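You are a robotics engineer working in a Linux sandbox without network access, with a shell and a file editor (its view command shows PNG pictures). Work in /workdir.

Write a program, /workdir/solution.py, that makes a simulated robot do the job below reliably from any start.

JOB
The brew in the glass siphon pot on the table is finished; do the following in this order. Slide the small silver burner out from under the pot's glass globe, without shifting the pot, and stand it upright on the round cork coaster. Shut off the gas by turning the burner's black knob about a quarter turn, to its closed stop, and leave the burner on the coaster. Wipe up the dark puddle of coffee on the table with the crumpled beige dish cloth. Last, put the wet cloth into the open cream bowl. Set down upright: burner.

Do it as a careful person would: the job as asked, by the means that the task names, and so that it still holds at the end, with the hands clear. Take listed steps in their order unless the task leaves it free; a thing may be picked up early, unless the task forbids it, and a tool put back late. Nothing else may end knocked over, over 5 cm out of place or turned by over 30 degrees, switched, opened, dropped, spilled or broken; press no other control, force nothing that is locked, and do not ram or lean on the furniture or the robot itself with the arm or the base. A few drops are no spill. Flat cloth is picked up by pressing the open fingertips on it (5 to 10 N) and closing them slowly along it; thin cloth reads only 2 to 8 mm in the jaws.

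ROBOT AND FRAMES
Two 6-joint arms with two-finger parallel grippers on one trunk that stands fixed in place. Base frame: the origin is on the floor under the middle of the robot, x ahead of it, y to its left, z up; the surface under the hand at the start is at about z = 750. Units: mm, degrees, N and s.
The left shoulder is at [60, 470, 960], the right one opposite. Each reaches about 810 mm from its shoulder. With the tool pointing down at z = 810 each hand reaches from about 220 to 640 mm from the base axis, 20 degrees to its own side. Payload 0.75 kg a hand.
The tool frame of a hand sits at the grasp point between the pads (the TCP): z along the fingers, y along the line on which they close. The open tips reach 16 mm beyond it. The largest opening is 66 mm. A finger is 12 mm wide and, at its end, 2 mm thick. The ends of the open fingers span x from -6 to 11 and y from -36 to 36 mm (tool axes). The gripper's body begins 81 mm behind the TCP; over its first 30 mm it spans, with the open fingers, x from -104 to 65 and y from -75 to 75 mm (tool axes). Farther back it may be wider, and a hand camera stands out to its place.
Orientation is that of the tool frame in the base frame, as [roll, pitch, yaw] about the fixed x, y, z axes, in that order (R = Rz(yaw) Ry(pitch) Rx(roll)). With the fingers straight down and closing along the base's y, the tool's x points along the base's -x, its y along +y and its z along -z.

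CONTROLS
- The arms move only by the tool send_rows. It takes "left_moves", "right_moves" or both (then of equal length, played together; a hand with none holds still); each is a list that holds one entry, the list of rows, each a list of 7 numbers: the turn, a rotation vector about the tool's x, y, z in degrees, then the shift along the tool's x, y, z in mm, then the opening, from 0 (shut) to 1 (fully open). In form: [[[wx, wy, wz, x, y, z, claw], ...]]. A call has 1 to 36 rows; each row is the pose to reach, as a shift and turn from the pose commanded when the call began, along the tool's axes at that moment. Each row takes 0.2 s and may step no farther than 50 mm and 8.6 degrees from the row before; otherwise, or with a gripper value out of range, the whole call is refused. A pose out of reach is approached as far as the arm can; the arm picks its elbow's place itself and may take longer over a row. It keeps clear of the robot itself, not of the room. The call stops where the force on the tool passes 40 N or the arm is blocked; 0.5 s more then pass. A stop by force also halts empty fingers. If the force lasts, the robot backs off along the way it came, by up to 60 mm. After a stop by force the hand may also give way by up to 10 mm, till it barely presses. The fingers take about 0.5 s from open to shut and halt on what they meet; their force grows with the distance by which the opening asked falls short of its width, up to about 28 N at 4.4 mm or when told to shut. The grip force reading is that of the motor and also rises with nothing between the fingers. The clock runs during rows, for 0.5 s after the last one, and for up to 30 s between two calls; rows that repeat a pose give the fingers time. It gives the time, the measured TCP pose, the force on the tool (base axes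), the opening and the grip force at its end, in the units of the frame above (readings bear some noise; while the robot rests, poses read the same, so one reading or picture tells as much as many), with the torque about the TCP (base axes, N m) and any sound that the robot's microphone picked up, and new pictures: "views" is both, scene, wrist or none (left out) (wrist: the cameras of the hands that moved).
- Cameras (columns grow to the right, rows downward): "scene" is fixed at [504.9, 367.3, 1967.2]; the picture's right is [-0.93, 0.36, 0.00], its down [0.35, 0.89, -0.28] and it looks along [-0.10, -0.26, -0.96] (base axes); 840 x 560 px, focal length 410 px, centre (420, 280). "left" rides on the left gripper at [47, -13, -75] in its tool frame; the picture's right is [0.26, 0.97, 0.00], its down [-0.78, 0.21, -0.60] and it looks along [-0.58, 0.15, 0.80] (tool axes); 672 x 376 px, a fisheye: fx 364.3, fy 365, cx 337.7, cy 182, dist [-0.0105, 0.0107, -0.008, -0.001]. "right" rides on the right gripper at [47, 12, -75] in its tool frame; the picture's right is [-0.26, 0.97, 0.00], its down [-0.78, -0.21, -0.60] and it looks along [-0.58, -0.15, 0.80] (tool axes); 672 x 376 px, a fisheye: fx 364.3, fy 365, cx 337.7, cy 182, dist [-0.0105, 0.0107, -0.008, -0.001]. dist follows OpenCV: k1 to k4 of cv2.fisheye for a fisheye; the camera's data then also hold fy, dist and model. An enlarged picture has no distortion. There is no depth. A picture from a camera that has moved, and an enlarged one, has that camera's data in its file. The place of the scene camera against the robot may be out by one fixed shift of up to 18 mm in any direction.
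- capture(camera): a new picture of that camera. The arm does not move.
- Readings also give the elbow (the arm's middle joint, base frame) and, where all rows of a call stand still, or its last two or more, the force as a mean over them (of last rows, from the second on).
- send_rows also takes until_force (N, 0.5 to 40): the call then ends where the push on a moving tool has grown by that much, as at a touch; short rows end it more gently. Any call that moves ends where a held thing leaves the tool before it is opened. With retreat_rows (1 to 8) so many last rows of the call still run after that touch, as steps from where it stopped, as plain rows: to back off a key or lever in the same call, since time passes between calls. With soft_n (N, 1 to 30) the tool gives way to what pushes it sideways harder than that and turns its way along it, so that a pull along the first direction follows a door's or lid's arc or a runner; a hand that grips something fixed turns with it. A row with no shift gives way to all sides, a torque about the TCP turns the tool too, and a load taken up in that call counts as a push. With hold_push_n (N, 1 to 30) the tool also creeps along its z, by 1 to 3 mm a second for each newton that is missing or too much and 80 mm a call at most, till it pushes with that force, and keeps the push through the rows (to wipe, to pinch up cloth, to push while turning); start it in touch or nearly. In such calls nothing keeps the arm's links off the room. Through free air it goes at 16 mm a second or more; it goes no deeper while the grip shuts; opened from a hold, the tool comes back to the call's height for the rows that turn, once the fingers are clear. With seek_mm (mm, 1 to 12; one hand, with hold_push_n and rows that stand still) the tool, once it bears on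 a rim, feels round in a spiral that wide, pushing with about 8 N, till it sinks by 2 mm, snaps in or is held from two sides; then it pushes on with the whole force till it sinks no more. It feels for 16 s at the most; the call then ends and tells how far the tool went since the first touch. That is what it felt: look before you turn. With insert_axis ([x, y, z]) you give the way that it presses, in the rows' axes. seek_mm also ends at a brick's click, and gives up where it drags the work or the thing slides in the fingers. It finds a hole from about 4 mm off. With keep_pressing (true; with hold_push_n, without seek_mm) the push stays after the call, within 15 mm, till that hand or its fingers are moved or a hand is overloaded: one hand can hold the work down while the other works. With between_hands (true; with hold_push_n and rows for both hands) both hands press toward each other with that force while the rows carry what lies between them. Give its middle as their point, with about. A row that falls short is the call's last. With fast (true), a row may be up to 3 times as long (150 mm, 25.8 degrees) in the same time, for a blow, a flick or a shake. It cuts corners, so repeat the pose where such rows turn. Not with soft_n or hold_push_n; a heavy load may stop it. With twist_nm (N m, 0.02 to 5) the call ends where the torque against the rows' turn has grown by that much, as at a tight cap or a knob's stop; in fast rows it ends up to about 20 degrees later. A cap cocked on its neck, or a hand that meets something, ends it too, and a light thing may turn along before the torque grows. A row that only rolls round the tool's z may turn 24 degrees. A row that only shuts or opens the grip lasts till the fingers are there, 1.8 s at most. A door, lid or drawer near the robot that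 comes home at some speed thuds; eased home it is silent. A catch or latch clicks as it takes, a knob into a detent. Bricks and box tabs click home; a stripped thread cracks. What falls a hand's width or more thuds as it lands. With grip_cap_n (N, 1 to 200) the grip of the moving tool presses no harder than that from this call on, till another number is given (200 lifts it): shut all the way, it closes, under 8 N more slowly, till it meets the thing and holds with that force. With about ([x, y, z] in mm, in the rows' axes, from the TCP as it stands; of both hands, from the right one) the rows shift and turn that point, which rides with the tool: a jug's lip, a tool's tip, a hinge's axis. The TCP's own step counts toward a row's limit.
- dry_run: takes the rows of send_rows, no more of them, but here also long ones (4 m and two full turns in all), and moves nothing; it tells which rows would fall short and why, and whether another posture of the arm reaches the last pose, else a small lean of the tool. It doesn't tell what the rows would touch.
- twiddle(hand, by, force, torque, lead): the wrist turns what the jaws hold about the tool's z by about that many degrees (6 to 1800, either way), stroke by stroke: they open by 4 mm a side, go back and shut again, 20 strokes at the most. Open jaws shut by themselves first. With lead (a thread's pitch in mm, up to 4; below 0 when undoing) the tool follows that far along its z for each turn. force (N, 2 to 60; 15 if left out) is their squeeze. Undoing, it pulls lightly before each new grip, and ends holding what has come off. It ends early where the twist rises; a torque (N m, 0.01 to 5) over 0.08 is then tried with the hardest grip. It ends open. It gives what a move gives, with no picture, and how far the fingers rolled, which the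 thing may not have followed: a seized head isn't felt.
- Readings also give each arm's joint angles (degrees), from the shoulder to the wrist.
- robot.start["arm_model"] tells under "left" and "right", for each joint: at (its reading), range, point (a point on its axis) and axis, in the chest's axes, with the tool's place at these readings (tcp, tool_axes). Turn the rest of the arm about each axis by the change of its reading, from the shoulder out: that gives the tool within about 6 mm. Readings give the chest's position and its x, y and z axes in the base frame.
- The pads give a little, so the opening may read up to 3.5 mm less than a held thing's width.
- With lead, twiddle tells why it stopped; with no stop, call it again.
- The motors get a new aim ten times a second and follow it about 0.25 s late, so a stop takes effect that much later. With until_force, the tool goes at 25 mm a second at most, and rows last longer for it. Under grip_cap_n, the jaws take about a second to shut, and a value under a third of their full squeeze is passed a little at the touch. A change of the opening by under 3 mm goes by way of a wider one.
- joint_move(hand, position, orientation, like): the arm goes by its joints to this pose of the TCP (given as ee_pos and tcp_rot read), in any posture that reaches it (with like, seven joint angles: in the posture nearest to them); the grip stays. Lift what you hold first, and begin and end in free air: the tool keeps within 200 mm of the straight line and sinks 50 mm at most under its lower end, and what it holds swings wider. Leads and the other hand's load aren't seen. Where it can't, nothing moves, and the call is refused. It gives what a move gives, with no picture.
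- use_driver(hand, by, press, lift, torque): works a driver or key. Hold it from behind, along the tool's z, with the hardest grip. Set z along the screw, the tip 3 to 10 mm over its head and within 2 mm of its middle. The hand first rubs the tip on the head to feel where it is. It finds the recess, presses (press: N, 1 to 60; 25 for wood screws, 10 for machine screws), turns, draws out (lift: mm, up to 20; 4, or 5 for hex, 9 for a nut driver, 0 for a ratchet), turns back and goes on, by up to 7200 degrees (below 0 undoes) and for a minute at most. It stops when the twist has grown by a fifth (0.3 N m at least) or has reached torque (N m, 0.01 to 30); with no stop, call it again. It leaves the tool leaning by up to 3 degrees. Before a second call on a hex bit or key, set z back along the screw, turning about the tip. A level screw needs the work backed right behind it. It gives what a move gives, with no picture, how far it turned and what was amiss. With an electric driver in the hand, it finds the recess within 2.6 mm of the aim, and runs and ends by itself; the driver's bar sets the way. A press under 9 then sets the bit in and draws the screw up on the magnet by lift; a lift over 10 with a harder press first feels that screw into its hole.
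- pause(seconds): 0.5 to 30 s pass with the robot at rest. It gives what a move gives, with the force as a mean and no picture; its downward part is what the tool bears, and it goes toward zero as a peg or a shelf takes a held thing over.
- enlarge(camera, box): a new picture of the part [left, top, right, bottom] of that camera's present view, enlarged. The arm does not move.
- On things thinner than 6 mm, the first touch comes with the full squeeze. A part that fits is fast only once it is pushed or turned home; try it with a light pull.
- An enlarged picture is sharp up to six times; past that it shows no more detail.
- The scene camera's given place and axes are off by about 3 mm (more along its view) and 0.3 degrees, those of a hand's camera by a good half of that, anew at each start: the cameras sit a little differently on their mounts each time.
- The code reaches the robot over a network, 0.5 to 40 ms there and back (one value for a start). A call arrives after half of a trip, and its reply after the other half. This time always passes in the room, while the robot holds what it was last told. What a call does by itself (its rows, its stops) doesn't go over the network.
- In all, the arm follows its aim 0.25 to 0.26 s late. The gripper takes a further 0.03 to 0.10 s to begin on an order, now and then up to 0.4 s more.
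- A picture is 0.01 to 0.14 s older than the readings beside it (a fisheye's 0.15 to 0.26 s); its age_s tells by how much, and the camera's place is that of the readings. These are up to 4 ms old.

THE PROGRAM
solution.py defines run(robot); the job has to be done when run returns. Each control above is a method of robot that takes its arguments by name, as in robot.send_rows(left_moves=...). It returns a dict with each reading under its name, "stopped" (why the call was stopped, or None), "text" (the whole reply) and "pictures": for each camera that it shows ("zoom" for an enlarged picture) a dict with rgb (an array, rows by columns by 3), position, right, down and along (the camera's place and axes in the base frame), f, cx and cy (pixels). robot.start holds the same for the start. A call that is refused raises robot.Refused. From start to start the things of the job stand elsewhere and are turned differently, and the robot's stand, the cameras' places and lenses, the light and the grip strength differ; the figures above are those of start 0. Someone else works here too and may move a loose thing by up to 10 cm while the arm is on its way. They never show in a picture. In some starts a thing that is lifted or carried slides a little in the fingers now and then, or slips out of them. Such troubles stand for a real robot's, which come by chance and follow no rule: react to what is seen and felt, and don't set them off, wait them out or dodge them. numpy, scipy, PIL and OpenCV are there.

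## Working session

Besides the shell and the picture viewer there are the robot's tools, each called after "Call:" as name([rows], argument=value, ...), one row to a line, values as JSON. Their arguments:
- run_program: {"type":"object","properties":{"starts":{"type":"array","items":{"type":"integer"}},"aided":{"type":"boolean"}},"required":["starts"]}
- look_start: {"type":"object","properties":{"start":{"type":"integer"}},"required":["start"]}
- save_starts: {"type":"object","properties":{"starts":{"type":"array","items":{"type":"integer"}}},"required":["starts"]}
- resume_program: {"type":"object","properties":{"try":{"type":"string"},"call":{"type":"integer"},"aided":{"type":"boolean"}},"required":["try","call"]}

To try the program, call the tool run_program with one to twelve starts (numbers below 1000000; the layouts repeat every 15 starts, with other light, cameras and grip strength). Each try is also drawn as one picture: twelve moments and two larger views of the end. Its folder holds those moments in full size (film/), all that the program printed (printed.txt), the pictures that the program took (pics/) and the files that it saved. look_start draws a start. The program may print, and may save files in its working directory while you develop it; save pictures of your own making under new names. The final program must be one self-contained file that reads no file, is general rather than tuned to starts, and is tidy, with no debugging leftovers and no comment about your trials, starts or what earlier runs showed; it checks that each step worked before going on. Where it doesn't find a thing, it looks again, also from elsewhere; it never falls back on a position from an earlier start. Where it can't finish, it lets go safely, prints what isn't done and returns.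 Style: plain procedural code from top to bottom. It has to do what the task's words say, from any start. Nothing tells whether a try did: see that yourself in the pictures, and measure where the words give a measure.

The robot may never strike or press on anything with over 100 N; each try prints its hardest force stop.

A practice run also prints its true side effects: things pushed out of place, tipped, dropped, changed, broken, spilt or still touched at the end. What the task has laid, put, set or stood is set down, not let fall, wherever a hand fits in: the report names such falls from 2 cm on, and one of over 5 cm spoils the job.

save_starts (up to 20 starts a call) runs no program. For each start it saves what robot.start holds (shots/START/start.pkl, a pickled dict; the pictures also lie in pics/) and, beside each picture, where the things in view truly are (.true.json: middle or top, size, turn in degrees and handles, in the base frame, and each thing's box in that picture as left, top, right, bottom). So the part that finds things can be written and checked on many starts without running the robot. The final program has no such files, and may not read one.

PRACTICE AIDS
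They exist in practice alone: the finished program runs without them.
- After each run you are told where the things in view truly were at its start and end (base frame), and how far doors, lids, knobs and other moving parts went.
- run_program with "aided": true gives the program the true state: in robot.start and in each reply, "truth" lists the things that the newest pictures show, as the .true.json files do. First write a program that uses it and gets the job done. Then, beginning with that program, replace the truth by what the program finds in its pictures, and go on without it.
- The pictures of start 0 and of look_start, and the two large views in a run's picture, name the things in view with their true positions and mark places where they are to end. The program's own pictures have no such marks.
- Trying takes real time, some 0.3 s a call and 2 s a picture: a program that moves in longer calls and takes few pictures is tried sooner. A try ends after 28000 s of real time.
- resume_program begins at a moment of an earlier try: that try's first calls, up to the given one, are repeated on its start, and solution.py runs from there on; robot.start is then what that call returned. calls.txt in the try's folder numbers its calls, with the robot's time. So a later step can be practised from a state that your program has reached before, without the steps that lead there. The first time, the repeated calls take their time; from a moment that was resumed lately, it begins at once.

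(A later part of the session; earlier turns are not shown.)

```bash
cd /workdir; cat dev/scene.py
```

```text
# ---------------------------------------------------------------- the table from above

WORK_MIDDLE, WORK_HALF = np.array([470.0, 230.0, TABLE]), np.array([330.0, 640.0])
COASTER_RADIUS, COASTER_TOP = 50.0, TABLE + 6
BOWL_RADIUS, BOWL_RIM = 75.0, TABLE + 68
CHAMBER_RADIUS, CHAMBER_RIM = 44.0, TABLE + 355
BOWL_SHAPE = [(68, 79), (43, 69), (15, 51)]
POT_SHAPE = [(10, 85)] + [(height, 62) for height in range(40, 370, 30)]
COASTER_SHAPE = [(10, 58), (50, 45), (85, 25)]


def grid_round(middle, half, mm):
    xs, ys = (np.arange(-h, h + 0.01, mm) for h in np.broadcast_to(half, 2))
    return np.stack(np.meshgrid(xs, ys, [0.0], indexing="ij"), axis=-1)[:, :, 0] + middle


def circle(radius, count=48):
    return radius * np.array([level(a) for a in np.arange(count) * 360 / count])


def disc(pixels):
    return cv2.getStructuringElement(cv2.MORPH_ELLIPSE, (int(pixels) | 1,) * 2)


def colours_at(picture, places):
    return sample(cv2.GaussianBlur(picture["rgb"].astype(np.float32), (0, 0), 0.8), project(picture, places))


def table_colour(picture):
    places = grid_round(WORK_MIDDLE, WORK_HALF, 6.0)
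    rgb = colours_at(picture, places)[in_view(picture, project(picture, places))]
    wood = rgb[(rgb[:, 2] < 0.45 * rgb[:, 0]) & (rgb[:, 0] > 50)]
    return np.median(wood if len(wood) > 20 else rgb, axis=0) if len(rgb) else np.ones(3)


def capture(camera):
    picture = call("capture", camera=camera)["pictures"][camera]
    picture["table"] = state["table", camera] = table_colour(picture)
    return picture


def scene_zoom(middle, radius):
    return dict(close_up("scene", ball(middle, radius)), table=state["table", "scene"])


def tints(picture, places):
    """Brightness and paleness (both 1 for the bare table) and blueness (1 for grey) at these places."""
    table = picture["table"]
    r, g, b = np.moveaxis(np.maximum(colours_at(picture, places), 1), -1, 0)
    return r / table[0], g / r * table[0] / table[1], b / g


def edges_of(picture, place, mm):
    """The picture's edge maps, blurred by about mm at that place."""
    if ("edges", mm) not in picture:
        picture["edges", mm] = edge_maps(picture, max(0.8, mm * picture["f"] / np.linalg.norm(place - picture["position"])))
    return picture["edges", mm]


def curve_scores(picture, points, tangents, places, mm):
    """How well a curve in space lies on edges, when it is put at each of the places."""
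    middle = places.reshape(-1, 3).mean(axis=0)
    along = project(picture, middle + points + tangents) - project(picture, middle + points)
    return edge_score(edges_of(picture, middle, mm), project(picture, places[..., None, :] + points), along[:, ::-1] * [1, -1])


def ring_scores(picture, radius, places, mm):
    return curve_scores(picture, circle(radius), np.cross(UP, circle(1.0)), places, mm)


def best_of(places, scores):
    return places.reshape(-1, 3)[scores.argmax()], float(scores.max())


def share_within(mask, mm, inner, outer):
    """The share of a mask in the ring round each of its cells."""
    distance = np.linalg.norm(grid_round(np.zeros(3), outer // mm * mm, mm), axis=-1)
    ring = ((distance >= inner) & (distance <= outer)).astype(np.float32)
    return cv2.filter2D(mask.astype(np.float32), -1, ring / ring.sum(), borderType=cv2.BORDER_REPLICATE)


def coaster_in(picture, middle, half, mm, inner=0.0):
    """The coaster's middle and a score; with `inner`, only the cork outside of that radius has to show."""
    places = grid_round(at_height(middle, COASTER_TOP), np.add(half, 50), mm)
    bright, pale, blue = tints(picture, places)
    cork = (bright > 0.45) & (bright < 1.3) & (pale > 1.07) & (pale < 1.3) & (blue > 0.5) & (blue < 0.78)
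    colour = share_within(cork, mm, inner, COASTER_RADIUS - 1) - share_within(cork, mm, COASTER_RADIUS + 4, COASTER_RADIUS + 14)
    likely = colour > 0.6 * colour.max()
    if not likely.any():
        return middle, 0.0
    return best_of(places[likely], colour[likely] * ring_scores(picture, COASTER_RADIUS, places[likely], 0.5 * mm + 0.5))


def bowl_in(picture, middle, half, mm):
    places = grid_round(at_height(middle, BOWL_RIM), np.add(half, 80), mm)
    bright, pale, blue = tints(picture, places)
    cream = (bright > 0.8) & (pale > 1.38) & (blue > 0.7) & (blue < 0.9)
    colour = share_within(cream, mm, BOWL_RADIUS - 7, BOWL_RADIUS) - share_within(cream, mm, BOWL_RADIUS + 3, BOWL_RADIUS + 12)
    likely = colour > 0.5 * colour.max()
    if not likely.any():
        return middle, 0.0
    return best_of(places[likely], np.sqrt(colour[likely]) * ring_scores(picture, BOWL_RADIUS, places[likely], 0.5 * mm + 0.5))


def chamber_in(picture):
    """The pot's axis, from the rim of its glass chamber with the dark grounds under it."""
    places = grid_round(WORK_MIDDLE, WORK_HALF, 3.0)
    grounds = share_within(tints(picture, places + 235 * UP)[0] < 0.55, 3.0, 0, 24) > 0.6
    blue = tints(picture, places + (CHAMBER_RIM - TABLE) * UP)[2].clip(0, 1)
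    rim = (share_within(blue, 3.0, CHAMBER_RADIUS - 2.5, CHAMBER_RADIUS + 0.5)
           - share_within(blue, 3.0, CHAMBER_RADIUS + 5, CHAMBER_RADIUS + 9))
    likely = grounds & (rim > 0.03)
    if not likely.any():
        return WORK_MIDDLE, 0.0
    scores = ring_scores(picture, CHAMBER_RADIUS + 1, places[likely] + (CHAMBER_RIM - TABLE) * UP, 1.5)
    return best_of(places[likely], scores * np.sqrt(rim[likely]))


def blobs(mask):
    count, labels = cv2.connectedComponents(mask.astype(np.uint8))
    return sorted((labels == k for k in range(1, count)), key=lambda blob: -blob.sum())


def filled(mask):
    contours = cv2.findContours(mask.astype(np.uint8), cv2.RETR_EXTERNAL, cv2.CHAIN_APPROX_SIMPLE)[0]
    return cv2.drawContours(np.zeros(mask.shape, np.uint8), contours, -1, 1, -1) > 0


def opened(mask, pixels):
    return cv2.morphologyEx(mask.astype(np.uint8), cv2.MORPH_OPEN, disc(pixels)) > 0


def grown(mask, pixels):
    return cv2.dilate(mask.astype(np.uint8), disc(pixels)) > 0


def beige(picture, places):
    bright, pale, blue = tints(picture, places)
    return (bright > 0.3) & (pale > 1.24 + 0.5 * np.maximum(bright - 1.05, 0)) & (pale < 1.43) & (blue > 0.6) & (blue < 0.86)


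def round_cover(picture, places, axis, shape):
    """Which of the places a round thing hides from the camera; its shape is a list of (height, radius)."""
    covered = np.zeros(places.shape[:-1], bool)
    sight = picture["position"] - places
    for height, radius in shape:
        covered |= apart(places + sight * (TABLE + height - places[..., 2:]) / sight[..., 2:], axis) < radius
    return covered


def arm_cover(picture, places):
    """Which of the places the arms may hide from the scene camera."""
    mask = np.zeros(picture["rgb"].shape[:2], np.uint8)
    for hand in SHOULDER:
        p, R, points, _ = forward(hand, reading(hand, "joint angles"))
        body = p - 105 * R[:, 2]
        for a, b, radius in ((points[1] - 130 * UP, points[1], 75), (points[1], points[2], 70), (points[2], points[4], 42),
                             (points[4], body, 45), (body, p, 45), (body - 55 * R[:, 1], body + 55 * R[:, 1], 32),
                             (body - 80 * R[:, 0], body + 40 * R[:, 0], 35)):
            for point in np.linspace(a, b, 12):
                pixels = radius * picture["f"] / ((point - picture["position"]) @ camera_axes(picture)[2])
                cv2.circle(mask, [int(v) for v in project(picture, point)], int(pixels), 1, -1)
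    uv = project(picture, places)
    return sample(mask, uv.reshape(len(uv), -1, 2)).reshape(uv.shape[:-1]) > 0


def cloth_in(picture, things):
    """Places on a 3 mm grid that the cloth covers beside the round things [(axis, shape), ...], or None."""
    places = grid_round(WORK_MIDDLE + 10 * UP, WORK_HALF, 3.0)
    free = in_view(picture, project(picture, places)) & ~arm_cover(picture, places)
    for axis, shape in things:
        free &= ~round_cover(picture, places, axis, shape)
    mask = cv2.morphologyEx(opened(beige(picture, places) & free, 3).astype(np.uint8), cv2.MORPH_CLOSE, disc(5))
    pale = tints(picture, places)[1]
    for blob in blobs(opened(filled(mask), 7)):
        inside, outside = blob & ~grown(~blob, 5), grown(blob, 7) & ~grown(blob, 3) & free
        if blob.sum() * 9 > 2500 and apart(places[blob].mean(axis=0), SHOULDER["left"]) < 680 and outside.any():
            # The lamp's glare has the cloth's colour too, but no clear edge.
            if np.median(pale[blob & ~inside]) - np.percentile(pale[outside], 35) > 0.14:
                return places[blob]
    return None


def dark(picture, places):
    """Where the table's colour is blotted out, also under the lamp's glare."""
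    bright = tints(picture, places)[0]
    rgb, table = colours_at(picture, places) ** 2.2, picture["table"] ** 2.2
    return (bright < 0.55) | (rgb[..., 0] - rgb[..., 2] < 0.25 * (table[0] - table[2]))


def puddle_in(picture, others):
    """Places on a 3 mm grid that the puddle covers: a dark patch with bare table round it."""
    places = grid_round(WORK_MIDDLE, WORK_HALF, 3.0)
    bright, _, blue = tints(picture, places)
    hidden = arm_cover(picture, places)
    found = []
    for blob in blobs(opened(filled(opened(dark(picture, places), 3)), 5)):
        middle = places[blob].mean(axis=0)
        if 800 < blob.sum() * 9 < 15000 and apart(others, middle).min() > 110 and apart(middle, SHOULDER["left"]) < 650:
            rim = grown(blob, 11) & ~grown(blob, 5)
            bare = np.mean((bright[rim] > 0.6) & (blue[rim] < 0.86))
            found.append((bare * np.mean((blue[blob] < 1.0) & (bright[blob] < 0.55) & ~hidden[blob]), places[blob]))
    score, patch = max(found, key=lambda f: f[0], default=(0, None))
    return patch if score > 0.3 else None


def stains_in(picture, puddle):
    """Places on a 1 mm grid round the puddle's site: those with standing coffee, and all that are stained."""
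    middle = puddle.mean(axis=0)
    places = grid_round(middle, apart(puddle, middle).max() + 70, 1.0)
    green = np.clip(colours_at(picture, places)[..., 1] * 120 / picture["table"][1], 0, 255).astype(np.uint8)
    green = cv2.morphologyEx(cv2.medianBlur(green, 3), cv2.MORPH_CLOSE, disc(5))
    share = cv2.GaussianBlur(green.astype(np.float32), (0, 0), 1.0) / cv2.morphologyEx(green, cv2.MORPH_CLOSE, disc(45)).clip(1)
    near = (apart(places, middle) < apart(puddle, middle).max() + 35) & ~arm_cover(picture, places)
    wet = opened(((share < 0.8) | (green < 55)) & near, 3)
    return places[wet], places[opened((share < 0.95) & near, 3) | wet]


def burner_marks(picture, places, R):
    """How well the red igniter and the black knob on the bright body show, for a burner at each of the places."""
    marks = np.r_[circle(2.5, 4) + [0, -33.3, 50], circle(4, 4) + [0, 36, 43],
                  [(x, y, 28) for x in (-14, 14) for y in (33, 37)]]
    bright, pale, _ = tints(picture, places[..., None, :] + marks @ R.T)
    red = np.clip((0.85 - pale) / 0.25, 0, 1) * (bright > 0.3)
    black = np.clip((0.7 - bright) / 0.3, 0, 1)
    return 0.15 * red[..., :4].mean(axis=-1) + 0.15 * (black[..., 4:8].mean(axis=-1) - black[..., 8:].mean(axis=-1))


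def burner_in(picture, place, yaw, half, swing=30):
    """The upright burner within half mm of that place and swing degrees of that yaw: its foot, its yaw and a score."""
    for half, mm, blur, swing, step in ((half, 1.5 + half // 60, 1.3, swing, 6.0 + swing // 45), (3.0, 0.5, 0.7, 7.5, 1.5)):
        places, found = grid_round(place, half, mm), []
        for yaw in yaw + np.arange(-swing, swing + 0.1, step):
            R = turn(UP * yaw)
            edge = outline(picture, [(BURNER, place, R)], 2.5 * line_of_sight(picture, [(BURNER, place, R)])[1])
            if edge is None:
                return place, yaw, 0.0
            uv = project(picture, places[..., None, :] + edge[0] @ R.T)
            scores = edge_score(edges_of(picture, place, blur), uv, edge[2]) + burner_marks(picture, places, R)
            found.append((*best_of(places, scores), yaw))
        place, score, yaw = max(found, key=lambda f: f[1])
    return place, wrap(yaw), score


def foot_line(picture, axis, yaw):
    """What shows of the pot's U-shaped foot, from the axis, and its normals; at yaw 0 the foot opens along -x."""
    bend = [50 * level(a) + [25.5, 0, 0] for a in np.arange(-90, 91, 3)]
    points = [(x, -50, 0) for x in np.arange(-36, 24, 2.5)] + bend + [(x, 50, 0) for x in np.arange(21.5, -37, -2.5)]
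    points = (np.array(points) + 4.2 * UP) @ turn(UP * yaw).T
    normals = np.cross(np.gradient(points, axis=0), UP) / 2.55
    sight = picture["position"] - axis - points
    seen = np.ones(len(points), bool)
    for z, radius in ((35, 36), (120, 46), (140, 49), (160, 44), (240, 44), (275, 44), (310, 44), (345, 44)):
        seen &= np.linalg.norm((points + sight * z / sight[:, 2:])[:, :2], axis=1) > radius + 4
    return points[seen], normals[seen]


def foot_in(picture, axis):
    """The pot's axis at the table, its yaw and a score, from the grey sheen along its chrome foot."""
    yaws = np.arange(-180, 180, 4.0)
    for half, mm, blur in ((9, 1.5, 1.8), (3, 0.3, 1.0)):
        field = grid_round(axis + 4.2 * UP, 100, 0.5)
        grey = cv2.GaussianBlur(np.clip(tints(picture, field)[2], 0.5, 0.9).astype(np.float32), (0, 0), 2 * blur)
        places, found = grid_round(axis, half, mm).reshape(-1, 3), []
        for yaw in yaws:
            points, normals = foot_line(picture, axis, yaw)
            on, left, right = (sample(grey, (places[:, None] + points + k * normals - field[0, 0])[..., 1::-1] * 2 + 0.5)
                               for k in (0, -5, 5))
            found.append((*best_of(places, (on - (left + right) / 2 - 0.04).sum(axis=1) / np.sqrt(len(points) + 1)), yaw))
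        axis, score, yaw = max(found, key=lambda f: f[1])
        yaws = yaw + np.arange(-6, 6.1, 0.5)
    return axis, yaw, score


def patch_shift(hand, patch, shows, reach):
    """How far the hand's camera sees a patch (on a 3 mm grid) from where it is given, and how well it fits there."""
    picture = capture(hand)
    middle = patch.mean(axis=0)
    places = grid_round(middle, 300, 3.0)
    uv = project(picture, places)
    seen = in_view(picture, uv) & (sample(finger_mask(picture, hand), uv) == 0)
    votes = np.where(seen, np.where(shows(picture, places), 1, -1), 0)
    cells = np.round((patch - places[0, 0])[::2, :2] / 3).astype(int)
    shifts = grid_round(np.zeros(3), reach, 3.0).reshape(-1, 3)
    at = (cells + np.round(shifts[:, None, :2] / 3).astype(int)).clip(0, len(places) - 1)
    scores = votes[at[..., 0], at[..., 1]].sum(axis=1)
    cells_seen = np.abs(votes[tuple(at[scores.argmax()].T)]).sum()
    return shifts[scores >= scores.max() - 2].mean(axis=0), scores.max() / max(cells_seen, 50)


def knob_angle(picture, burner):
    """The knob's turn from its closed stop, where the blade on its face stands upright, and a score."""
    _, p, R = burner
    places = p + (grid_round(np.zeros(3), 1.5, 0.25)[..., [0, 2, 1]] + [0, 47.5, 39]) @ R.T
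    angles, scores = np.arange(-30, 150, 1.5), []
    for angle in angles:
        Q = R @ turn([0, angle, 0])
        points = np.array([(x, 0, z) for x in (-1.0, 0.0, 1.0) for z in np.linspace(-6.5, 6.5, 20)]) @ Q.T
        scores.append(curve_scores(picture, points, Q[:, 2], places, 0.25).max())
    return angles[np.argmax(scores)], max(scores)
```

```bash
cd /workdir; sed -n 1,420p dev/job.py
```

```text
# ---------------------------------------------------------------- finding things

POT_VIEWS, CLOTH_VIEWS = (20, 50, -80), (-80, 60, -60, 25)


def over(place):
    """Fingers down, for the left hand at this place."""
    return tool_axes(heading_of(place - SHOULDER["left"]), 90)


def park_left(heading):
    p = SHOULDER["left"] + 320 * level(heading) + 100 * UP
    if np.linalg.norm(pose("left")[0] - p) > 30:
        swing_to("left", p, over(p))


def park_right():
    p = SHOULDER["right"] + 400 * level(10) + 60 * UP
    if np.linalg.norm(pose("right")[0] - p) > 30:
        swing_to("right", p, tool_axes(10, 10))


def search(name, finder, headings):
    """Look over the table, with the left arm moved to one heading after another, until the finder has an answer."""
    for heading in headings:
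        park_left(heading)
        found = finder(capture("scene"))
        if found is not None:
            return found
    raise GiveUp("the %s cannot be found" % name)


def find_pot(picture):
    axis, score = chamber_in(picture)
    if score < 0.2:
        return None
    axis, yaw, score = foot_in(scene_zoom(axis + 20 * UP, 110), axis)
    return (axis, yaw) if score > 0.8 else None


def find_coaster(picture):
    place, score = coaster_in(picture, WORK_MIDDLE, WORK_HALF, 3.0)
    if score < 0.1:
        return None
    place, score = coaster_in(scene_zoom(place, 110), place, 12, 1.0)
    return place if score > 0.15 else None


def find_burner(picture, job):
    """The burner anywhere on the table, also where the pot half hides it."""
    guesses = [burner_in(picture, WORK_MIDDLE - [50, 200, 0], 0, 300, 180)[0],
               job["pot"] + 100 * level(heading_of(job["pot"] - picture["position"]))]
    place, yaw, score = max((burner_in(scene_zoom(guess, 130), guess, 0, 50, 180) for guess in guesses), key=lambda f: f[2])
    return (place, yaw) if score > 0.36 else None


def find_bowl(picture):
    place, score = bowl_in(picture, WORK_MIDDLE, WORK_HALF, 3.0)
    return place if score > 0.25 else None


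def see_burner(hand, bodies, height, far=False):
    """The bodies as the hand's camera finds them, or None. From afar, the arm may be off by several centimetres."""
    picture = close_up(hand, ball(bodies[0][1] + height * UP, 115 if far else 55))
    hidden, yaws = finger_mask(picture, hand), (-10, 0, 10) if far else (0,)
    fits = [match(picture, bodies, 63 if far else 6, hidden, yaws)]
    if far or fits[0][1] < 0.56:
        fits.append(match(picture, fits[0][0] if far else bodies, 20, hidden, yaws))
    found, quality = max(fits, key=lambda fit: fit[1])
    return found if quality > 0.44 else None


# ---------------------------------------------------------------- the burner

HEAD = np.array([0.0, 0.0, 76.2])
# While sliding out: distance from the pot's axis and the height that the globe allows there.
WAY_OUT = [(4, 2), (9, 2.5), (16, 3.5), (30, 6), (44, 11), (60, 15), (100, 17)]
CARRY_HEIGHT = TABLE + 17
# Only a level hand fits under the globe, and only a steep one clears the robot's base short of this x.
LEVEL, STEEP, BASE_CLEAR = 8, 45, 340
# Level fingers take the head at their upper edge, so that they stay clear of the globe.
HEAD_IN_HAND = {LEVEL: np.array([-2.0, 0.0, 9.0]), STEEP: np.array([0.5, 0.0, 8.0])}
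BURNER_SEEN = 0.45


def wanted_yaw(coaster):
    """The knob is to point at the left arm, but farther outward where that hand would meet the robot's base."""
    return min(heading_of(SHOULDER["left"] - coaster), 60 + max(coaster[0] - 245, 0) / 2.35) - 90


def head_pose(burner, heading, pitch, back):
    """The right hand's pose for pinching the burner's head, drawn back by some mm."""
    _, p, R = burner
    axes = Rotation.align_vectors([R[:, 2]], [UP])[0].as_matrix() @ tool_axes(heading, pitch)
    return p + R @ HEAD - back * level(heading) - axes @ HEAD_IN_HAND[pitch], axes


def leave_burner(pot):
    """Let go, and draw the right hand back from under the globe, or else up."""
    set_grip("right", max(state["grip"]["right"], 0.65), 5)
    state["loaded"]["right"] = False
    p, R = pose("right")
    heading, pitch = heading_of(R[:, 2]), np.degrees(np.arcsin(-R[2, 2]))
    back, up = (55, 12) if apart(p, pot) < 110 else (12, 40)
    steer("right", p - back * level(heading) + up * UP, R, mm=12)
    steer("right", p - (back + 50) * level(heading) + 110 * UP, tool_axes(heading, max(15, pitch - 15)), 1.0)


def waiting_pose(place, heading, pitch):
    return place - 200 * level(heading) + 200 * UP, tool_axes(heading, 15 if pitch == LEVEL else 31)


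def wire_in_way(heading, yaw):
    """Whether a finger would close on the spark wire that stands beside the burner's head."""
    ahead = wrap(heading - yaw - 90)
    return not (32 < ahead < 148 or -135 < ahead < -45)


def grasp_burner(job, heading, pitch):
    """Pinch the burner's head. Gives the burner's foot as the right arm has it, or None with the hand drawn back."""
    place, yaw = job["burner"]
    under_pot = apart(place, job["pot"]) < 3
    expected = [(parts, place, turn(UP * yaw)) for parts in ([BURNER, POT] if under_pot else [BURNER])]
    height, look = (90, 25) if pitch == LEVEL else (120, 41)
    if np.linalg.norm(pose("right")[0] - place) > 260:
        swing_to("right", *waiting_pose(place, heading, pitch))
    else:
        aim_anew("right")
    for back, up, aside, down in ((115, 0, 0, 0), (135, 0, 10, 5), (125, 15, -10, 0)):
        viewpoint = place - back * level(heading + aside) + (height + up) * UP
        steer("right", viewpoint, tool_axes(heading + aside, look + down), 1.0, rest=2)
        bodies = see_burner("right", expected, 70 if under_pot else 50, far=True)
        if bodies:
            break
    else:
        return None
    if not under_pot:
        place = at_height(bodies[0][1], place[2])
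        place, yaw, score = burner_in(scene_zoom(place, 130), place, turn_vector(bodies[0][2])[2], 48, 12)
        if score > BURNER_SEEN:
            job["burner"] = place, yaw
    for back in (55, 22, 0, 0, 0):
        if not steer("right", *head_pose(bodies[0], heading, pitch, back), mm=12, within=1.2, rest=2):
            break
        bodies = see_burner("right", bodies, 75 if pitch == LEVEL else 60)
        if not bodies:
            break
        off = head_pose(bodies[0], heading, pitch, 0)[0] - pose("right")[0]
        if np.linalg.norm(off * [0.6, 0.6, 1]) < 1.6:
            set_grip("right", 0.0, 8, grip_cap_n=22)
            if 21 < opening("right") < (33 if wire_in_way(heading, job["burner"][1]) else 29):
                return bodies[0][1]
            break
    leave_burner(job["pot"])
    return None


def holding_pose(load, foot, yaw):
    """The right hand's pose that has the held burner's foot at a place in the scene."""
    Q = turn(UP * (yaw - load["yaw"]))
    return foot + load["offset"] + Q @ load["hand"], Q @ load["axes"]


def carry_burner(load, foot, yaw, **options):
    """False if the move was stopped, or if the burner has left the fingers."""
    return steer("right", *holding_pose(load, foot, yaw), **options) and opening("right") > 8


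def held_burner(load):
    """Foot and yaw of the burner in the scene, as long as it sits in the right hand."""
    p, R = pose("right")
    turned = turn_vector(R @ load["axes"].T)[2]
    return p - turn(UP * turned) @ load["hand"] - load["offset"], load["yaw"] + turned


def slide_out(load, job):
    """Draw the burner out through the open side of the pot's foot, lower if it drags; elsewhere, just lift it."""
    foot, yaw = held_burner(load)
    if apart(foot, job["pot"]) > 90:
        return carry_burner(load, at_height(foot, CARRY_HEIGHT), yaw, mm=4)
    out, lower = -level(job["pot yaw"]), 0
    for distance, height in WAY_OUT:
        if distance > (foot - job["pot"]) @ out + 2:
            place = job["pot"] + distance * out + max(height - lower, -1) * UP
            if not carry_burner(load, place, yaw, mm=4):
                return False
            if apart(held_burner(load)[0], place) > 4:
                lower += 2.5
    return True


def can_set_down(load, place, yaw):
    """Whether the right hand stays clear of the robot's base, with some mm to spare, when it stands the burner there."""
    return can_reach("right", *holding_pose(load, at_height(place, TABLE - 8) - [4, 0, 0], yaw), 0.65)


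def bring_aside(load, job):
    """Carry the burner to a free spot, turned so that a steep hand can take it anew beside its spark wire."""
    yaw = np.clip(-22, load["yaw"] - 22, load["yaw"] + 22)
    spots = [job["pot"] - 152 * level(job["pot yaw"] + aside) for aside in (25, 40, 55, 10, -5, -20)]
    spot = max(spots, key=lambda spot: min(apart(spot, job["coaster"]), 100) + 8 * can_set_down(load, spot, yaw))
    return carry_burner(load, at_height(spot, CARRY_HEIGHT), yaw, mm=10, degrees=3, rest=2)


def room_needed(load, coaster, yaw):
    """How far beyond the coaster's middle the burner has to stand for the hands to clear the robot's base."""
    for out in range(4 if coaster[0] < 250 else 0, 20 if coaster[0] < BASE_CLEAR else 1, 3):
        if can_set_down(load, coaster + [out, 0, 0], yaw):
            break
    return np.array([out, 0.0, 0.0])


def bring_over_coaster(load, job):
    """Carry the burner low to the coaster and centre it there by the scene camera."""
    yaw = load["yaw"] + np.clip(wrap(wanted_yaw(job["coaster"]) - load["yaw"]), -45, 45)
    for attempt in range(6):
        job["room"] = room_needed(load, job["coaster"], yaw)
        goal = at_height(job["coaster"] + job["room"], CARRY_HEIGHT)
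        if not carry_burner(load, goal, yaw, mm=15, degrees=3, within=2, rest=2):
            return False
        foot = held_burner(load)[0]
        picture = scene_zoom(job["coaster"], 110)
        burner, seen_yaw, score = burner_in(picture, foot, yaw, 27)
        askew = wrap(seen_yaw - yaw) if score > BURNER_SEEN else 0.0
        if score > BURNER_SEEN:
            load["offset"] = load["offset"] + at_height(foot - burner, 0)
            load["yaw"] += askew
        coaster, score = coaster_in(picture, job["coaster"], 30, 1.0, inner=42)
        if score > 0.12:
            job["coaster"] = coaster
        else:
            glance_at_coaster(job)
        if apart(held_burner(load)[0], job["coaster"] + job["room"]) < 3.5 + attempt and abs(askew) < 5 + 2 * attempt:
            break
    return True


def glance_at_coaster(job):
    """Follow the coaster if it has been moved, as far as the arms let it show."""
    coaster, score = coaster_in(capture("scene"), job["coaster"], 120, 2.0)
    if score > 0.15:
        job["coaster"] = coaster


def way_merit(job, heading, pitch):
    """How good a way to the burner is: clear of the pot and the wire, within reach, and fit for the coaster's place."""
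    place, yaw = job["burner"]
    ahead, beside = (job["pot"] - place) @ np.column_stack([level(heading), level(heading + 90)])
    clearance = np.hypot(max(ahead - 20, 0), max(abs(beside) - np.interp(ahead, [-50, 20], [75, 36]), 0)) - 50
    poses = waiting_pose(place, heading, pitch), head_pose((BURNER, place, np.eye(3)), heading, pitch, 0)
    within_reach = all(miss < 1 and q[3] > 35 for q, miss in (usual_posture("right", *target) for target in poses))
    fit = (pitch == LEVEL) == (job["coaster"][0] > BASE_CLEAR)
    return min(clearance, 20) - 12 * wire_in_way(heading, yaw) + 100 * within_reach + 15 * fit


def way_to_pinch(job):
    """The right hand's heading and pitch for taking the burner."""
    (place, yaw), coaster = job["burner"], job["coaster"]
    radial = heading_of(place - SHOULDER["right"])
    if apart(place, job["pot"]) < 90:
        return job["pot yaw"] + np.clip(wrap(radial - 10 - job["pot yaw"]), -35, 35), LEVEL
    best = heading_of(coaster - SHOULDER["right"]) + 45 - wrap(wanted_yaw(coaster) - yaw)
    ways = [(radial + more, STEEP) for more in (np.clip(best - radial, 42, 56), 42, 56, 68, 28)]
    ways += [(radial - less, LEVEL) for less in (10, 30, 50) if place[0] > BASE_CLEAR]
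    return max(ways, key=lambda way: way_merit(job, *way))


def move_burner(job):
    """Take the burner once, and stand it on the coaster or, where that needs a steep hand, on the way there."""
    heading, pitch = way_to_pinch(job)
    foot = grasp_burner(job, heading, pitch)
    if foot is None:
        return
    (p, R), (place, yaw) = pose("right"), job["burner"]
    load = {"hand": p - foot, "axes": R, "yaw": yaw, "offset": foot - place}
    state["loaded"]["right"] = True
    if slide_out(load, job):
        glance_at_coaster(job)
        if pitch == LEVEL and job["coaster"][0] < BASE_CLEAR:
            bring_aside(load, job)
        else:
            bring_over_coaster(load, job)
    job["burner"] = held_burner(load)
    if opening("right") > 8:
        p, R = pose("right")
        touch_down("right", p - 3 * UP, R, p[2] - 32, 2.5, 3.0)
    leave_burner(job["pot"])


def locate_burner(job):
    """Note where the burner now stands, and make sure of the coaster if the burner should be on it."""
    place, yaw = job["burner"]
    place = at_height(place, COASTER_TOP if apart(place, job["coaster"]) < 60 else TABLE)
    picture = scene_zoom(place, 110)
    found, found_yaw, score = burner_in(picture, place, yaw, 36)
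    if score < 0.6:
        park_right()
        picture = scene_zoom(place, 200)
        found, found_yaw, score = burner_in(picture, place, yaw, 125, 180)
    if score > BURNER_SEEN and apart(found, job["pot"]) > 12:
        job["burner"] = found, found_yaw
    elif apart(place, job["pot"]) < 90:
        job["pot"], job["pot yaw"] = search("pot", find_pot, POT_VIEWS)
        job["burner"] = (job["pot"], job["pot yaw"]) if apart(place, job["pot"]) < 12 else (place, yaw)
    else:
        job["burner"] = search("upright burner", lambda picture: find_burner(picture, job), POT_VIEWS)
    coaster, score = coaster_in(picture, job["burner"][0], 30, 1.0, inner=42)
    if score > 0.12:
        job["coaster"] = coaster
    elif apart(job["burner"][0], job["coaster"]) < 60:
        park_right()
        job["coaster"] = search("coaster", find_coaster, POT_VIEWS)


def burner_to_coaster(job, mm, degrees):
    """Move the burner until it is seen upright that near to the coaster's middle and to the wanted yaw."""
    for _ in range(9):
        place, yaw = job["burner"]
        off = min(apart(place, [job["coaster"], job["coaster"] + job["room"]]))
        if off < mm and abs(wrap(yaw - wanted_yaw(job["coaster"]))) < degrees:
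            park_right()
            return
        if off < 22:
            mm, degrees = min(mm + 5, 22), degrees + 4
        move_burner(job)
        locate_burner(job)
    raise GiveUp("the burner does not get onto the coaster")


# ---------------------------------------------------------------- the knob

KNOB_IN_HAND = np.array([3.0, 0.0, 12.5])
KNOB_READY = SHOULDER["left"] + 420 * level(-70) + 20 * UP, tool_axes(-70, 10)


def knob_pose(burner, back, roll):
    """The left hand's pose for pinching the knob, drawn back by some mm and rolled about the knob's axis."""
    _, p, R = burner
    axes = R @ turn([0, -roll, 0]) @ tool_axes(-90, 25)
    return p + R @ [0, 38.8 + back, 39 + 0.4 * back] - axes @ KNOB_IN_HAND, axes


def reach_for_knob(job):
    """Bring the left hand before the knob. Gives the burner as that hand's camera finds it, or None."""
    expected = (BURNER, job["burner"][0], turn(UP * job["burner"][1]))
    swing_to("left", *KNOB_READY)
    p, R = knob_pose(expected, 110, 0)
    steer("left", at_height(p, 930), R)
    for back, roll in ((110, 0), (125, 10)):
        steer("left", *knob_pose(expected, back, roll), 1.0, rest=2)
        bodies = see_burner("left", [expected], 45, far=True)
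        if bodies:
            return bodies[0]
    return None


def see_knob(burner):
    """The burner as the left camera finds it from close by, and its knob's angle; None if either stays unclear."""
    for back, roll in ((35, 0), (48, 12), (42, -12)):
        steer("left", *knob_pose(burner, back, roll), 0.8, mm=15, rest=2)
        bodies = see_burner("left", [burner], 45)
        if bodies:
            _, p, R = burner = bodies[0]
            angle, score = knob_angle(close_up("left", ball(p + R @ [0, 45, 39], 20)), burner)
            if score > 0.42:
                return burner, angle
    return None, None


def stroke_rolls(burner, stroke):
    """The first and last roll of a stroke, shifted or cut to what the arm can reach beside the robot's base."""
    poses = {roll: knob_pose(burner, 0, roll) for roll in range(-35, 36, 7)}
    free = [roll for roll, (p, R) in poses.items() if can_reach("left", p - [5, 0, 0], R, 0.55)]
    if len(free) < 3:
        raise GiveUp("the knob is out of the left hand's reach")
    first = max(free[0], min(-stroke / 2, free[-1] - stroke))
    return first, min(first + stroke, free[-1])


def turn_knob(burner, first, last, force):
    """One stroke toward the closed stop. The grip is light, so that it slips at the stop. Gives the burner or None."""
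    for back in (15, 0, 0, 0):
        if not steer("left", *knob_pose(burner, back, first), 0.55, mm=12, within=1.2, rest=2):
            return None
        bodies = see_burner("left", [burner], 45)
        if not bodies:
            return None
        burner = bodies[0]
        if np.linalg.norm(knob_pose(burner, 0, first)[0] - pose("left")[0]) < 2.3:
            set_grip("left", 0.0, 7, grip_cap_n=force)
            if 12 < opening("left") < 20:
                for rolls in np.linspace(first, last, 15)[1:].reshape(2, 7):
                    if not glide("left", [knob_pose(burner, 0, roll) for roll in rolls]):
                        break
            set_grip("left", 0.55, 5)
            steer("left", *knob_pose(burner, 15, last - 4), mm=10)
            return burner
    return None


def close_knob(burner):
    """Turn the knob until a stroke has run past its stop and its blade is seen upright. False if that fails."""
    force, aimed = 5, None
    for _ in range(10):
        burner, angle = see_knob(burner)
        if burner is None:
            return False
        if aimed is not None and aimed < -8 and angle < 6:
            return True
        if aimed is not None and angle > max(aimed, 0) + 15:
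            force = min(force + 3, 14)
        first, last = stroke_rolls(burner, min(max(angle, 0) + 18, 56))
        burner, aimed = turn_knob(burner, first, last, force), angle - (last - first)
        if burner is None:
            return False
    return False
```

```bash
cd /workdir; sed -n 420,700p dev/job.py
```

```text
def shut_gas(job):
    """Close the knob, and see to it that the burner stands on the coaster before each go and afterwards."""
    for _ in range(5):
        burner = reach_for_knob(job)
        shut = burner is not None and close_knob(burner)
        p, R = pose("left")
        heading = heading_of(R[:, 2])
        steer("left", at_height(p - (55 if p[2] < 835 else 0) * level(heading), 880), tool_axes(heading, 25))
        steer("left", *KNOB_READY)
        park_left(-80)
        locate_burner(job)
        burner_to_coaster(job, 14, 180 if shut else 12)
        if shut:
            return
    raise GiveUp("the knob does not get to its stop")


# ---------------------------------------------------------------- the cloth

CLOTH_HEIGHT = TABLE + 360


def in_reach(place, z):
    """The place at that height, drawn in toward the left shoulder as far as that arm needs with its fingers down."""
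    radius = min(apart(place, SHOULDER["left"]), np.interp(z, [850, 1000, CLOTH_HEIGHT], [570, 530, 470]))
    return at_height(SHOULDER["left"] + radius * level(heading_of(place - SHOULDER["left"])), z)


def left_to(place, z, **options):
    """Take the left hand, fingers down, to a height over a place. False if it was stopped."""
    return steer("left", in_reach(place, z), over(place), **options)


def carry_cloth(place, z, **options):
    return left_to(place, z, **{"mm": 22, **options}) and opening("left") > 1.5


def measure_offset(puddle):
    """How far the left arm's places lie from the scene camera's, from the puddle as both see it."""
    middle = puddle.mean(axis=0)
    for back, z in ((70, 860), (90, 900)):
        left_to(middle - back * level(heading_of(middle - SHOULDER["left"])), z, rest=2)
        shift, fit = patch_shift("left", puddle, dark, 60)
        if fit > 0.4:
            return shift
    return np.zeros(3)


def cloth_share(picture, bowl):
    """How much of the bowl's middle shows cloth."""
    places = grid_round(at_height(bowl, TABLE + 50), 45, 3.0)
    return (beige(picture, places) & (tints(picture, places)[0] < 1.12))[apart(places, bowl) < 45].mean()


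def hangs_over(picture, bowl):
    """Whether cloth shows more than a centimetre outside the bowl's rim."""
    places = np.array([bowl + circle(BOWL_RADIUS + out, 96) for out in (7, 12)])
    return (beige(picture, places) & (tints(picture, places)[0] > 0.65)).all(axis=0).sum() > 2


def find_cloth(picture, job):
    """The bowl, and the patch of table that the cloth covers (None if it lies in the bowl)."""
    bowl = find_bowl(picture)
    if bowl is None or arm_cover(picture, grid_round(bowl, 35, 10.0)).any():
        return None
    patch = cloth_in(picture, [(bowl, BOWL_SHAPE), (job["pot"], POT_SHAPE), (job["coaster"], COASTER_SHAPE)])
    if cloth_share(picture, bowl) > 0.5 and (patch is None or apart(patch, bowl).min() > 120):
        return bowl, None
    if patch is None or arm_cover(picture, patch[::7] + circle(12, 6)[:, None]).any():
        return None
    return bowl, patch


def look_for_cloth(job):
    job["bowl"], patch = search("cloth", lambda picture: find_cloth(picture, job), CLOTH_VIEWS)
    return patch


def pinch_cloth(place, start):
    """Press the open fingertips on the cloth, close them slowly and lift it."""
    touch_down("left", at_height(place, start), over(place), TABLE - 5, 5.0, 4.0)
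    for grip in np.linspace(state["grip"]["left"], 0, 7)[1:]:
        set_grip("left", grip, 1, grip_cap_n=200)
    set_grip("left", 0.0, 3)
    return carry_cloth(place, 900, mm=15)


def pick_cloth(job):
    for _ in range(5):
        if pose("left")[0][2] < 970 or state["grip"]["left"] < 1:
            left_to(pose("left")[0], max(pose("left")[0][2], 1000), grip=1.0)
        patch = look_for_cloth(job)
        if job["offset"] is None:
            job["offset"] = measure_offset(job["puddle"])
        if patch is None:
            place = job["bowl"] + job["offset"]
            left_to(place, 930, grip=0.7)
        else:
            patch = patch + job["offset"]
            place = patch[apart(patch, in_reach(patch.mean(axis=0), 900)).argmin()]
            left_to(place, 930, grip=1.0)
            left_to(place, 850, rest=2)
            shift, fit = patch_shift("left", patch, beige, 120)
            if fit < 0.3 or np.linalg.norm(shift) > 35:
                continue
        if pinch_cloth(place, 800):
            return
    raise GiveUp("the cloth cannot be picked up")


def strokes_over(places, across):
    """A path back and forth over the places; `across` is the heading in which its lines follow each other."""
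    u, v = level(across), level(across + 90)
    first, last = (places @ u).min(), (places @ u).max()
    path = []
    for k, row in enumerate(np.linspace(first - 8, last + 8, int(np.ceil((last - first + 16) / 15)) + 1)):
        along = places[np.abs(places @ u - row) < 16] @ v
        if len(along):
            path += [row * u + end * v for end in [along.min() - 16, along.max() + 16][::(-1) ** k]]
    return path


def wipe_over(places, across):
    """Press the cloth on the middle of the places, then rub over them all. False if the cloth is lost."""
    middle = places.mean(axis=0)
    R = over(middle)
    if not (carry_cloth(middle, max(pose("left")[0][2], 900)) and carry_cloth(middle, 810)):
        return False
    z = touch_down("left", at_height(middle, 800), R, TABLE - 5, 5.0, 4.0) - 4
    set_grip("left", 0.0, 6)
    corners = [(at_height(corner, z), R) for corner in [middle] + strokes_over(places, across) + [middle]]
    poses = [step for a, b in zip(corners, corners[1:]) for step in line(a, b, 11.0)]
    for first in range(0, len(poses), 30):
        if not glide("left", poses[first:first + 30], free=False) or opening("left") < 1.5:
            return False
    return carry_cloth(middle, CLOTH_HEIGHT)


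def look_at_site(job):
    """Hold the cloth aside and give what is left of the puddle; None if the cloth is lost on the way."""
    middle = job["puddle"].mean(axis=0)
    heading = heading_of(middle - SHOULDER["left"])
    for aside in (45, 65):
        if not carry_cloth(SHOULDER["left"] + 440 * level(heading + aside), CLOTH_HEIGHT, mm=30, rest=2):
            return None
        if not arm_cover(state["lens"]["scene"], middle + circle(90, 16)).any():
            break
    return stains_in(scene_zoom(middle, 130), job["puddle"])


def wipe_puddle(job):
    """Wipe crosswise, at least twice, until the scene camera sees the site clean."""
    job["puddle"] = search("puddle", lambda picture: puddle_in(picture, [job["pot"], job["coaster"]]), CLOTH_VIEWS)
    places, wipes = job["puddle"], 0
    for _ in range(8):
        if not 1.5 < opening("left") < 25:
            pick_cloth(job)
        left_over = wipe_over(places + job["offset"], 90 * (wipes % 2)) and look_at_site(job)
        if left_over:
            wipes += 1
            wet, stained = left_over
            if wipes > 1 and len(wet) < 10 and len(stained) < 150 * wipes ** 2:
                return
            places = np.concatenate([job["puddle"], stained])
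    raise GiveUp("the puddle does not come off")


def lower_into_bowl(job):
    """Lower the cloth in a spiral, which draws its corners over the rim. False if it is lost before it is down."""
    if not carry_cloth(pose("left")[0], CLOTH_HEIGHT) or not carry_cloth(job["bowl"] + job["offset"], CLOTH_HEIGHT):
        return False
    stages = [(CLOTH_HEIGHT, 1000, 0), (1000, 920, 30), (920, 860, 24)]
    for _ in range(3):
        for top, bottom, radius in stages:
            middle = job["bowl"] + job["offset"]
            spiral = [at_height(middle + radius * min(1, 5 * s, 5 * (1 - s)) * level(540 * s), top + (bottom - top) * s)
                      for s in np.linspace(0, 1, 25 if radius else 7)[1:]]
            if not glide("left", [(p, over(middle)) for p in spiral], rest=2) or opening("left") < 1.5:
                return False
            seen, score = bowl_in(scene_zoom(job["bowl"], 190), job["bowl"], 110, 2.0)
            if score > 0.12 and apart(seen, job["bowl"]) > 12:
                job["bowl"] = seen
                if not (carry_cloth(middle, CLOTH_HEIGHT) and carry_cloth(seen + job["offset"], CLOTH_HEIGHT)):
                    return False
                break
        else:
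            touch_down("left", at_height(middle, 845), over(middle), TABLE + 45, 12.0, 5.0)
            set_grip("left", 0.55, 4)
            return left_to(middle, 980, mm=15)
    return False


def cloth_to_bowl(job):
    """Put the cloth into the bowl, and do it over if it ends outside or, at first, with a corner over the rim."""
    for attempt in range(5):
        if not 1.5 < opening("left") < 25:
            pick_cloth(job)
        if lower_into_bowl(job) and look_for_cloth(job) is None:
            if attempt > 1 or not hangs_over(scene_zoom(job["bowl"], 130), job["bowl"]):
                return
    raise GiveUp("the cloth does not get into the bowl")


# ---------------------------------------------------------------- the job

def survey():
    """Move the arms aside and find the things."""
    calibrated = {hand: calibrate_camera(hand) for hand in SHOULDER}
    park_left(20)
    park_right()
    for hand in SHOULDER:
        if not calibrated[hand]:
            calibrate_camera(hand)
    pot, yaw = search("pot", find_pot, POT_VIEWS)
    return {"pot": pot, "pot yaw": yaw, "burner": (pot, yaw), "room": np.zeros(3), "offset": None,
            "coaster": search("coaster", find_coaster, POT_VIEWS)}


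def let_go():
    """Put down whatever a hand still holds, and raise both hands."""
    for hand in SHOULDER:
        p, R = pose(hand)
        if state["grip"][hand] == 0 and opening(hand) > 1.5 and (hand == "right" or R[2, 2] < -0.8):
            touch_down(hand, p, R, TABLE + (60 if hand == "right" else 20), 3.0 if hand == "right" else 15.0, 4.0)
        state["loaded"][hand] = False
        set_grip(hand, 1.0, 4)
        if pose(hand)[0][2] < 930:
            p = pose(hand)[0] - 70 * at_height(R[:, 2], 0)
            steer(hand, p + 15 * UP, R, mm=15)
            steer(hand, at_height(p, 950), R)


def run(robot):
    begin(robot)
    to_do = ["burner onto the coaster", "gas shut off", "puddle wiped up", "cloth into the bowl", "burner left on the coaster"]
    try:
        job = survey()
        burner_to_coaster(job, 9, 10)
        to_do.pop(0)
        shut_gas(job)
        to_do.pop(0)
        wipe_puddle(job)
        to_do.pop(0)
        cloth_to_bowl(job)
        to_do.pop(0)
        park_left(-80)
        locate_burner(job)
        burner_to_coaster(job, 22, 180)
        print("The job is done.")
    except (GiveUp, robot.Refused) as trouble:
        print("Stopping: %s. Not done: %s." % (trouble, "; ".join(to_do)))
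        try:
            let_go()
        except (GiveUp, robot.Refused) as trouble:
            print("The hands could not be drawn clear: %s." % trouble)
```

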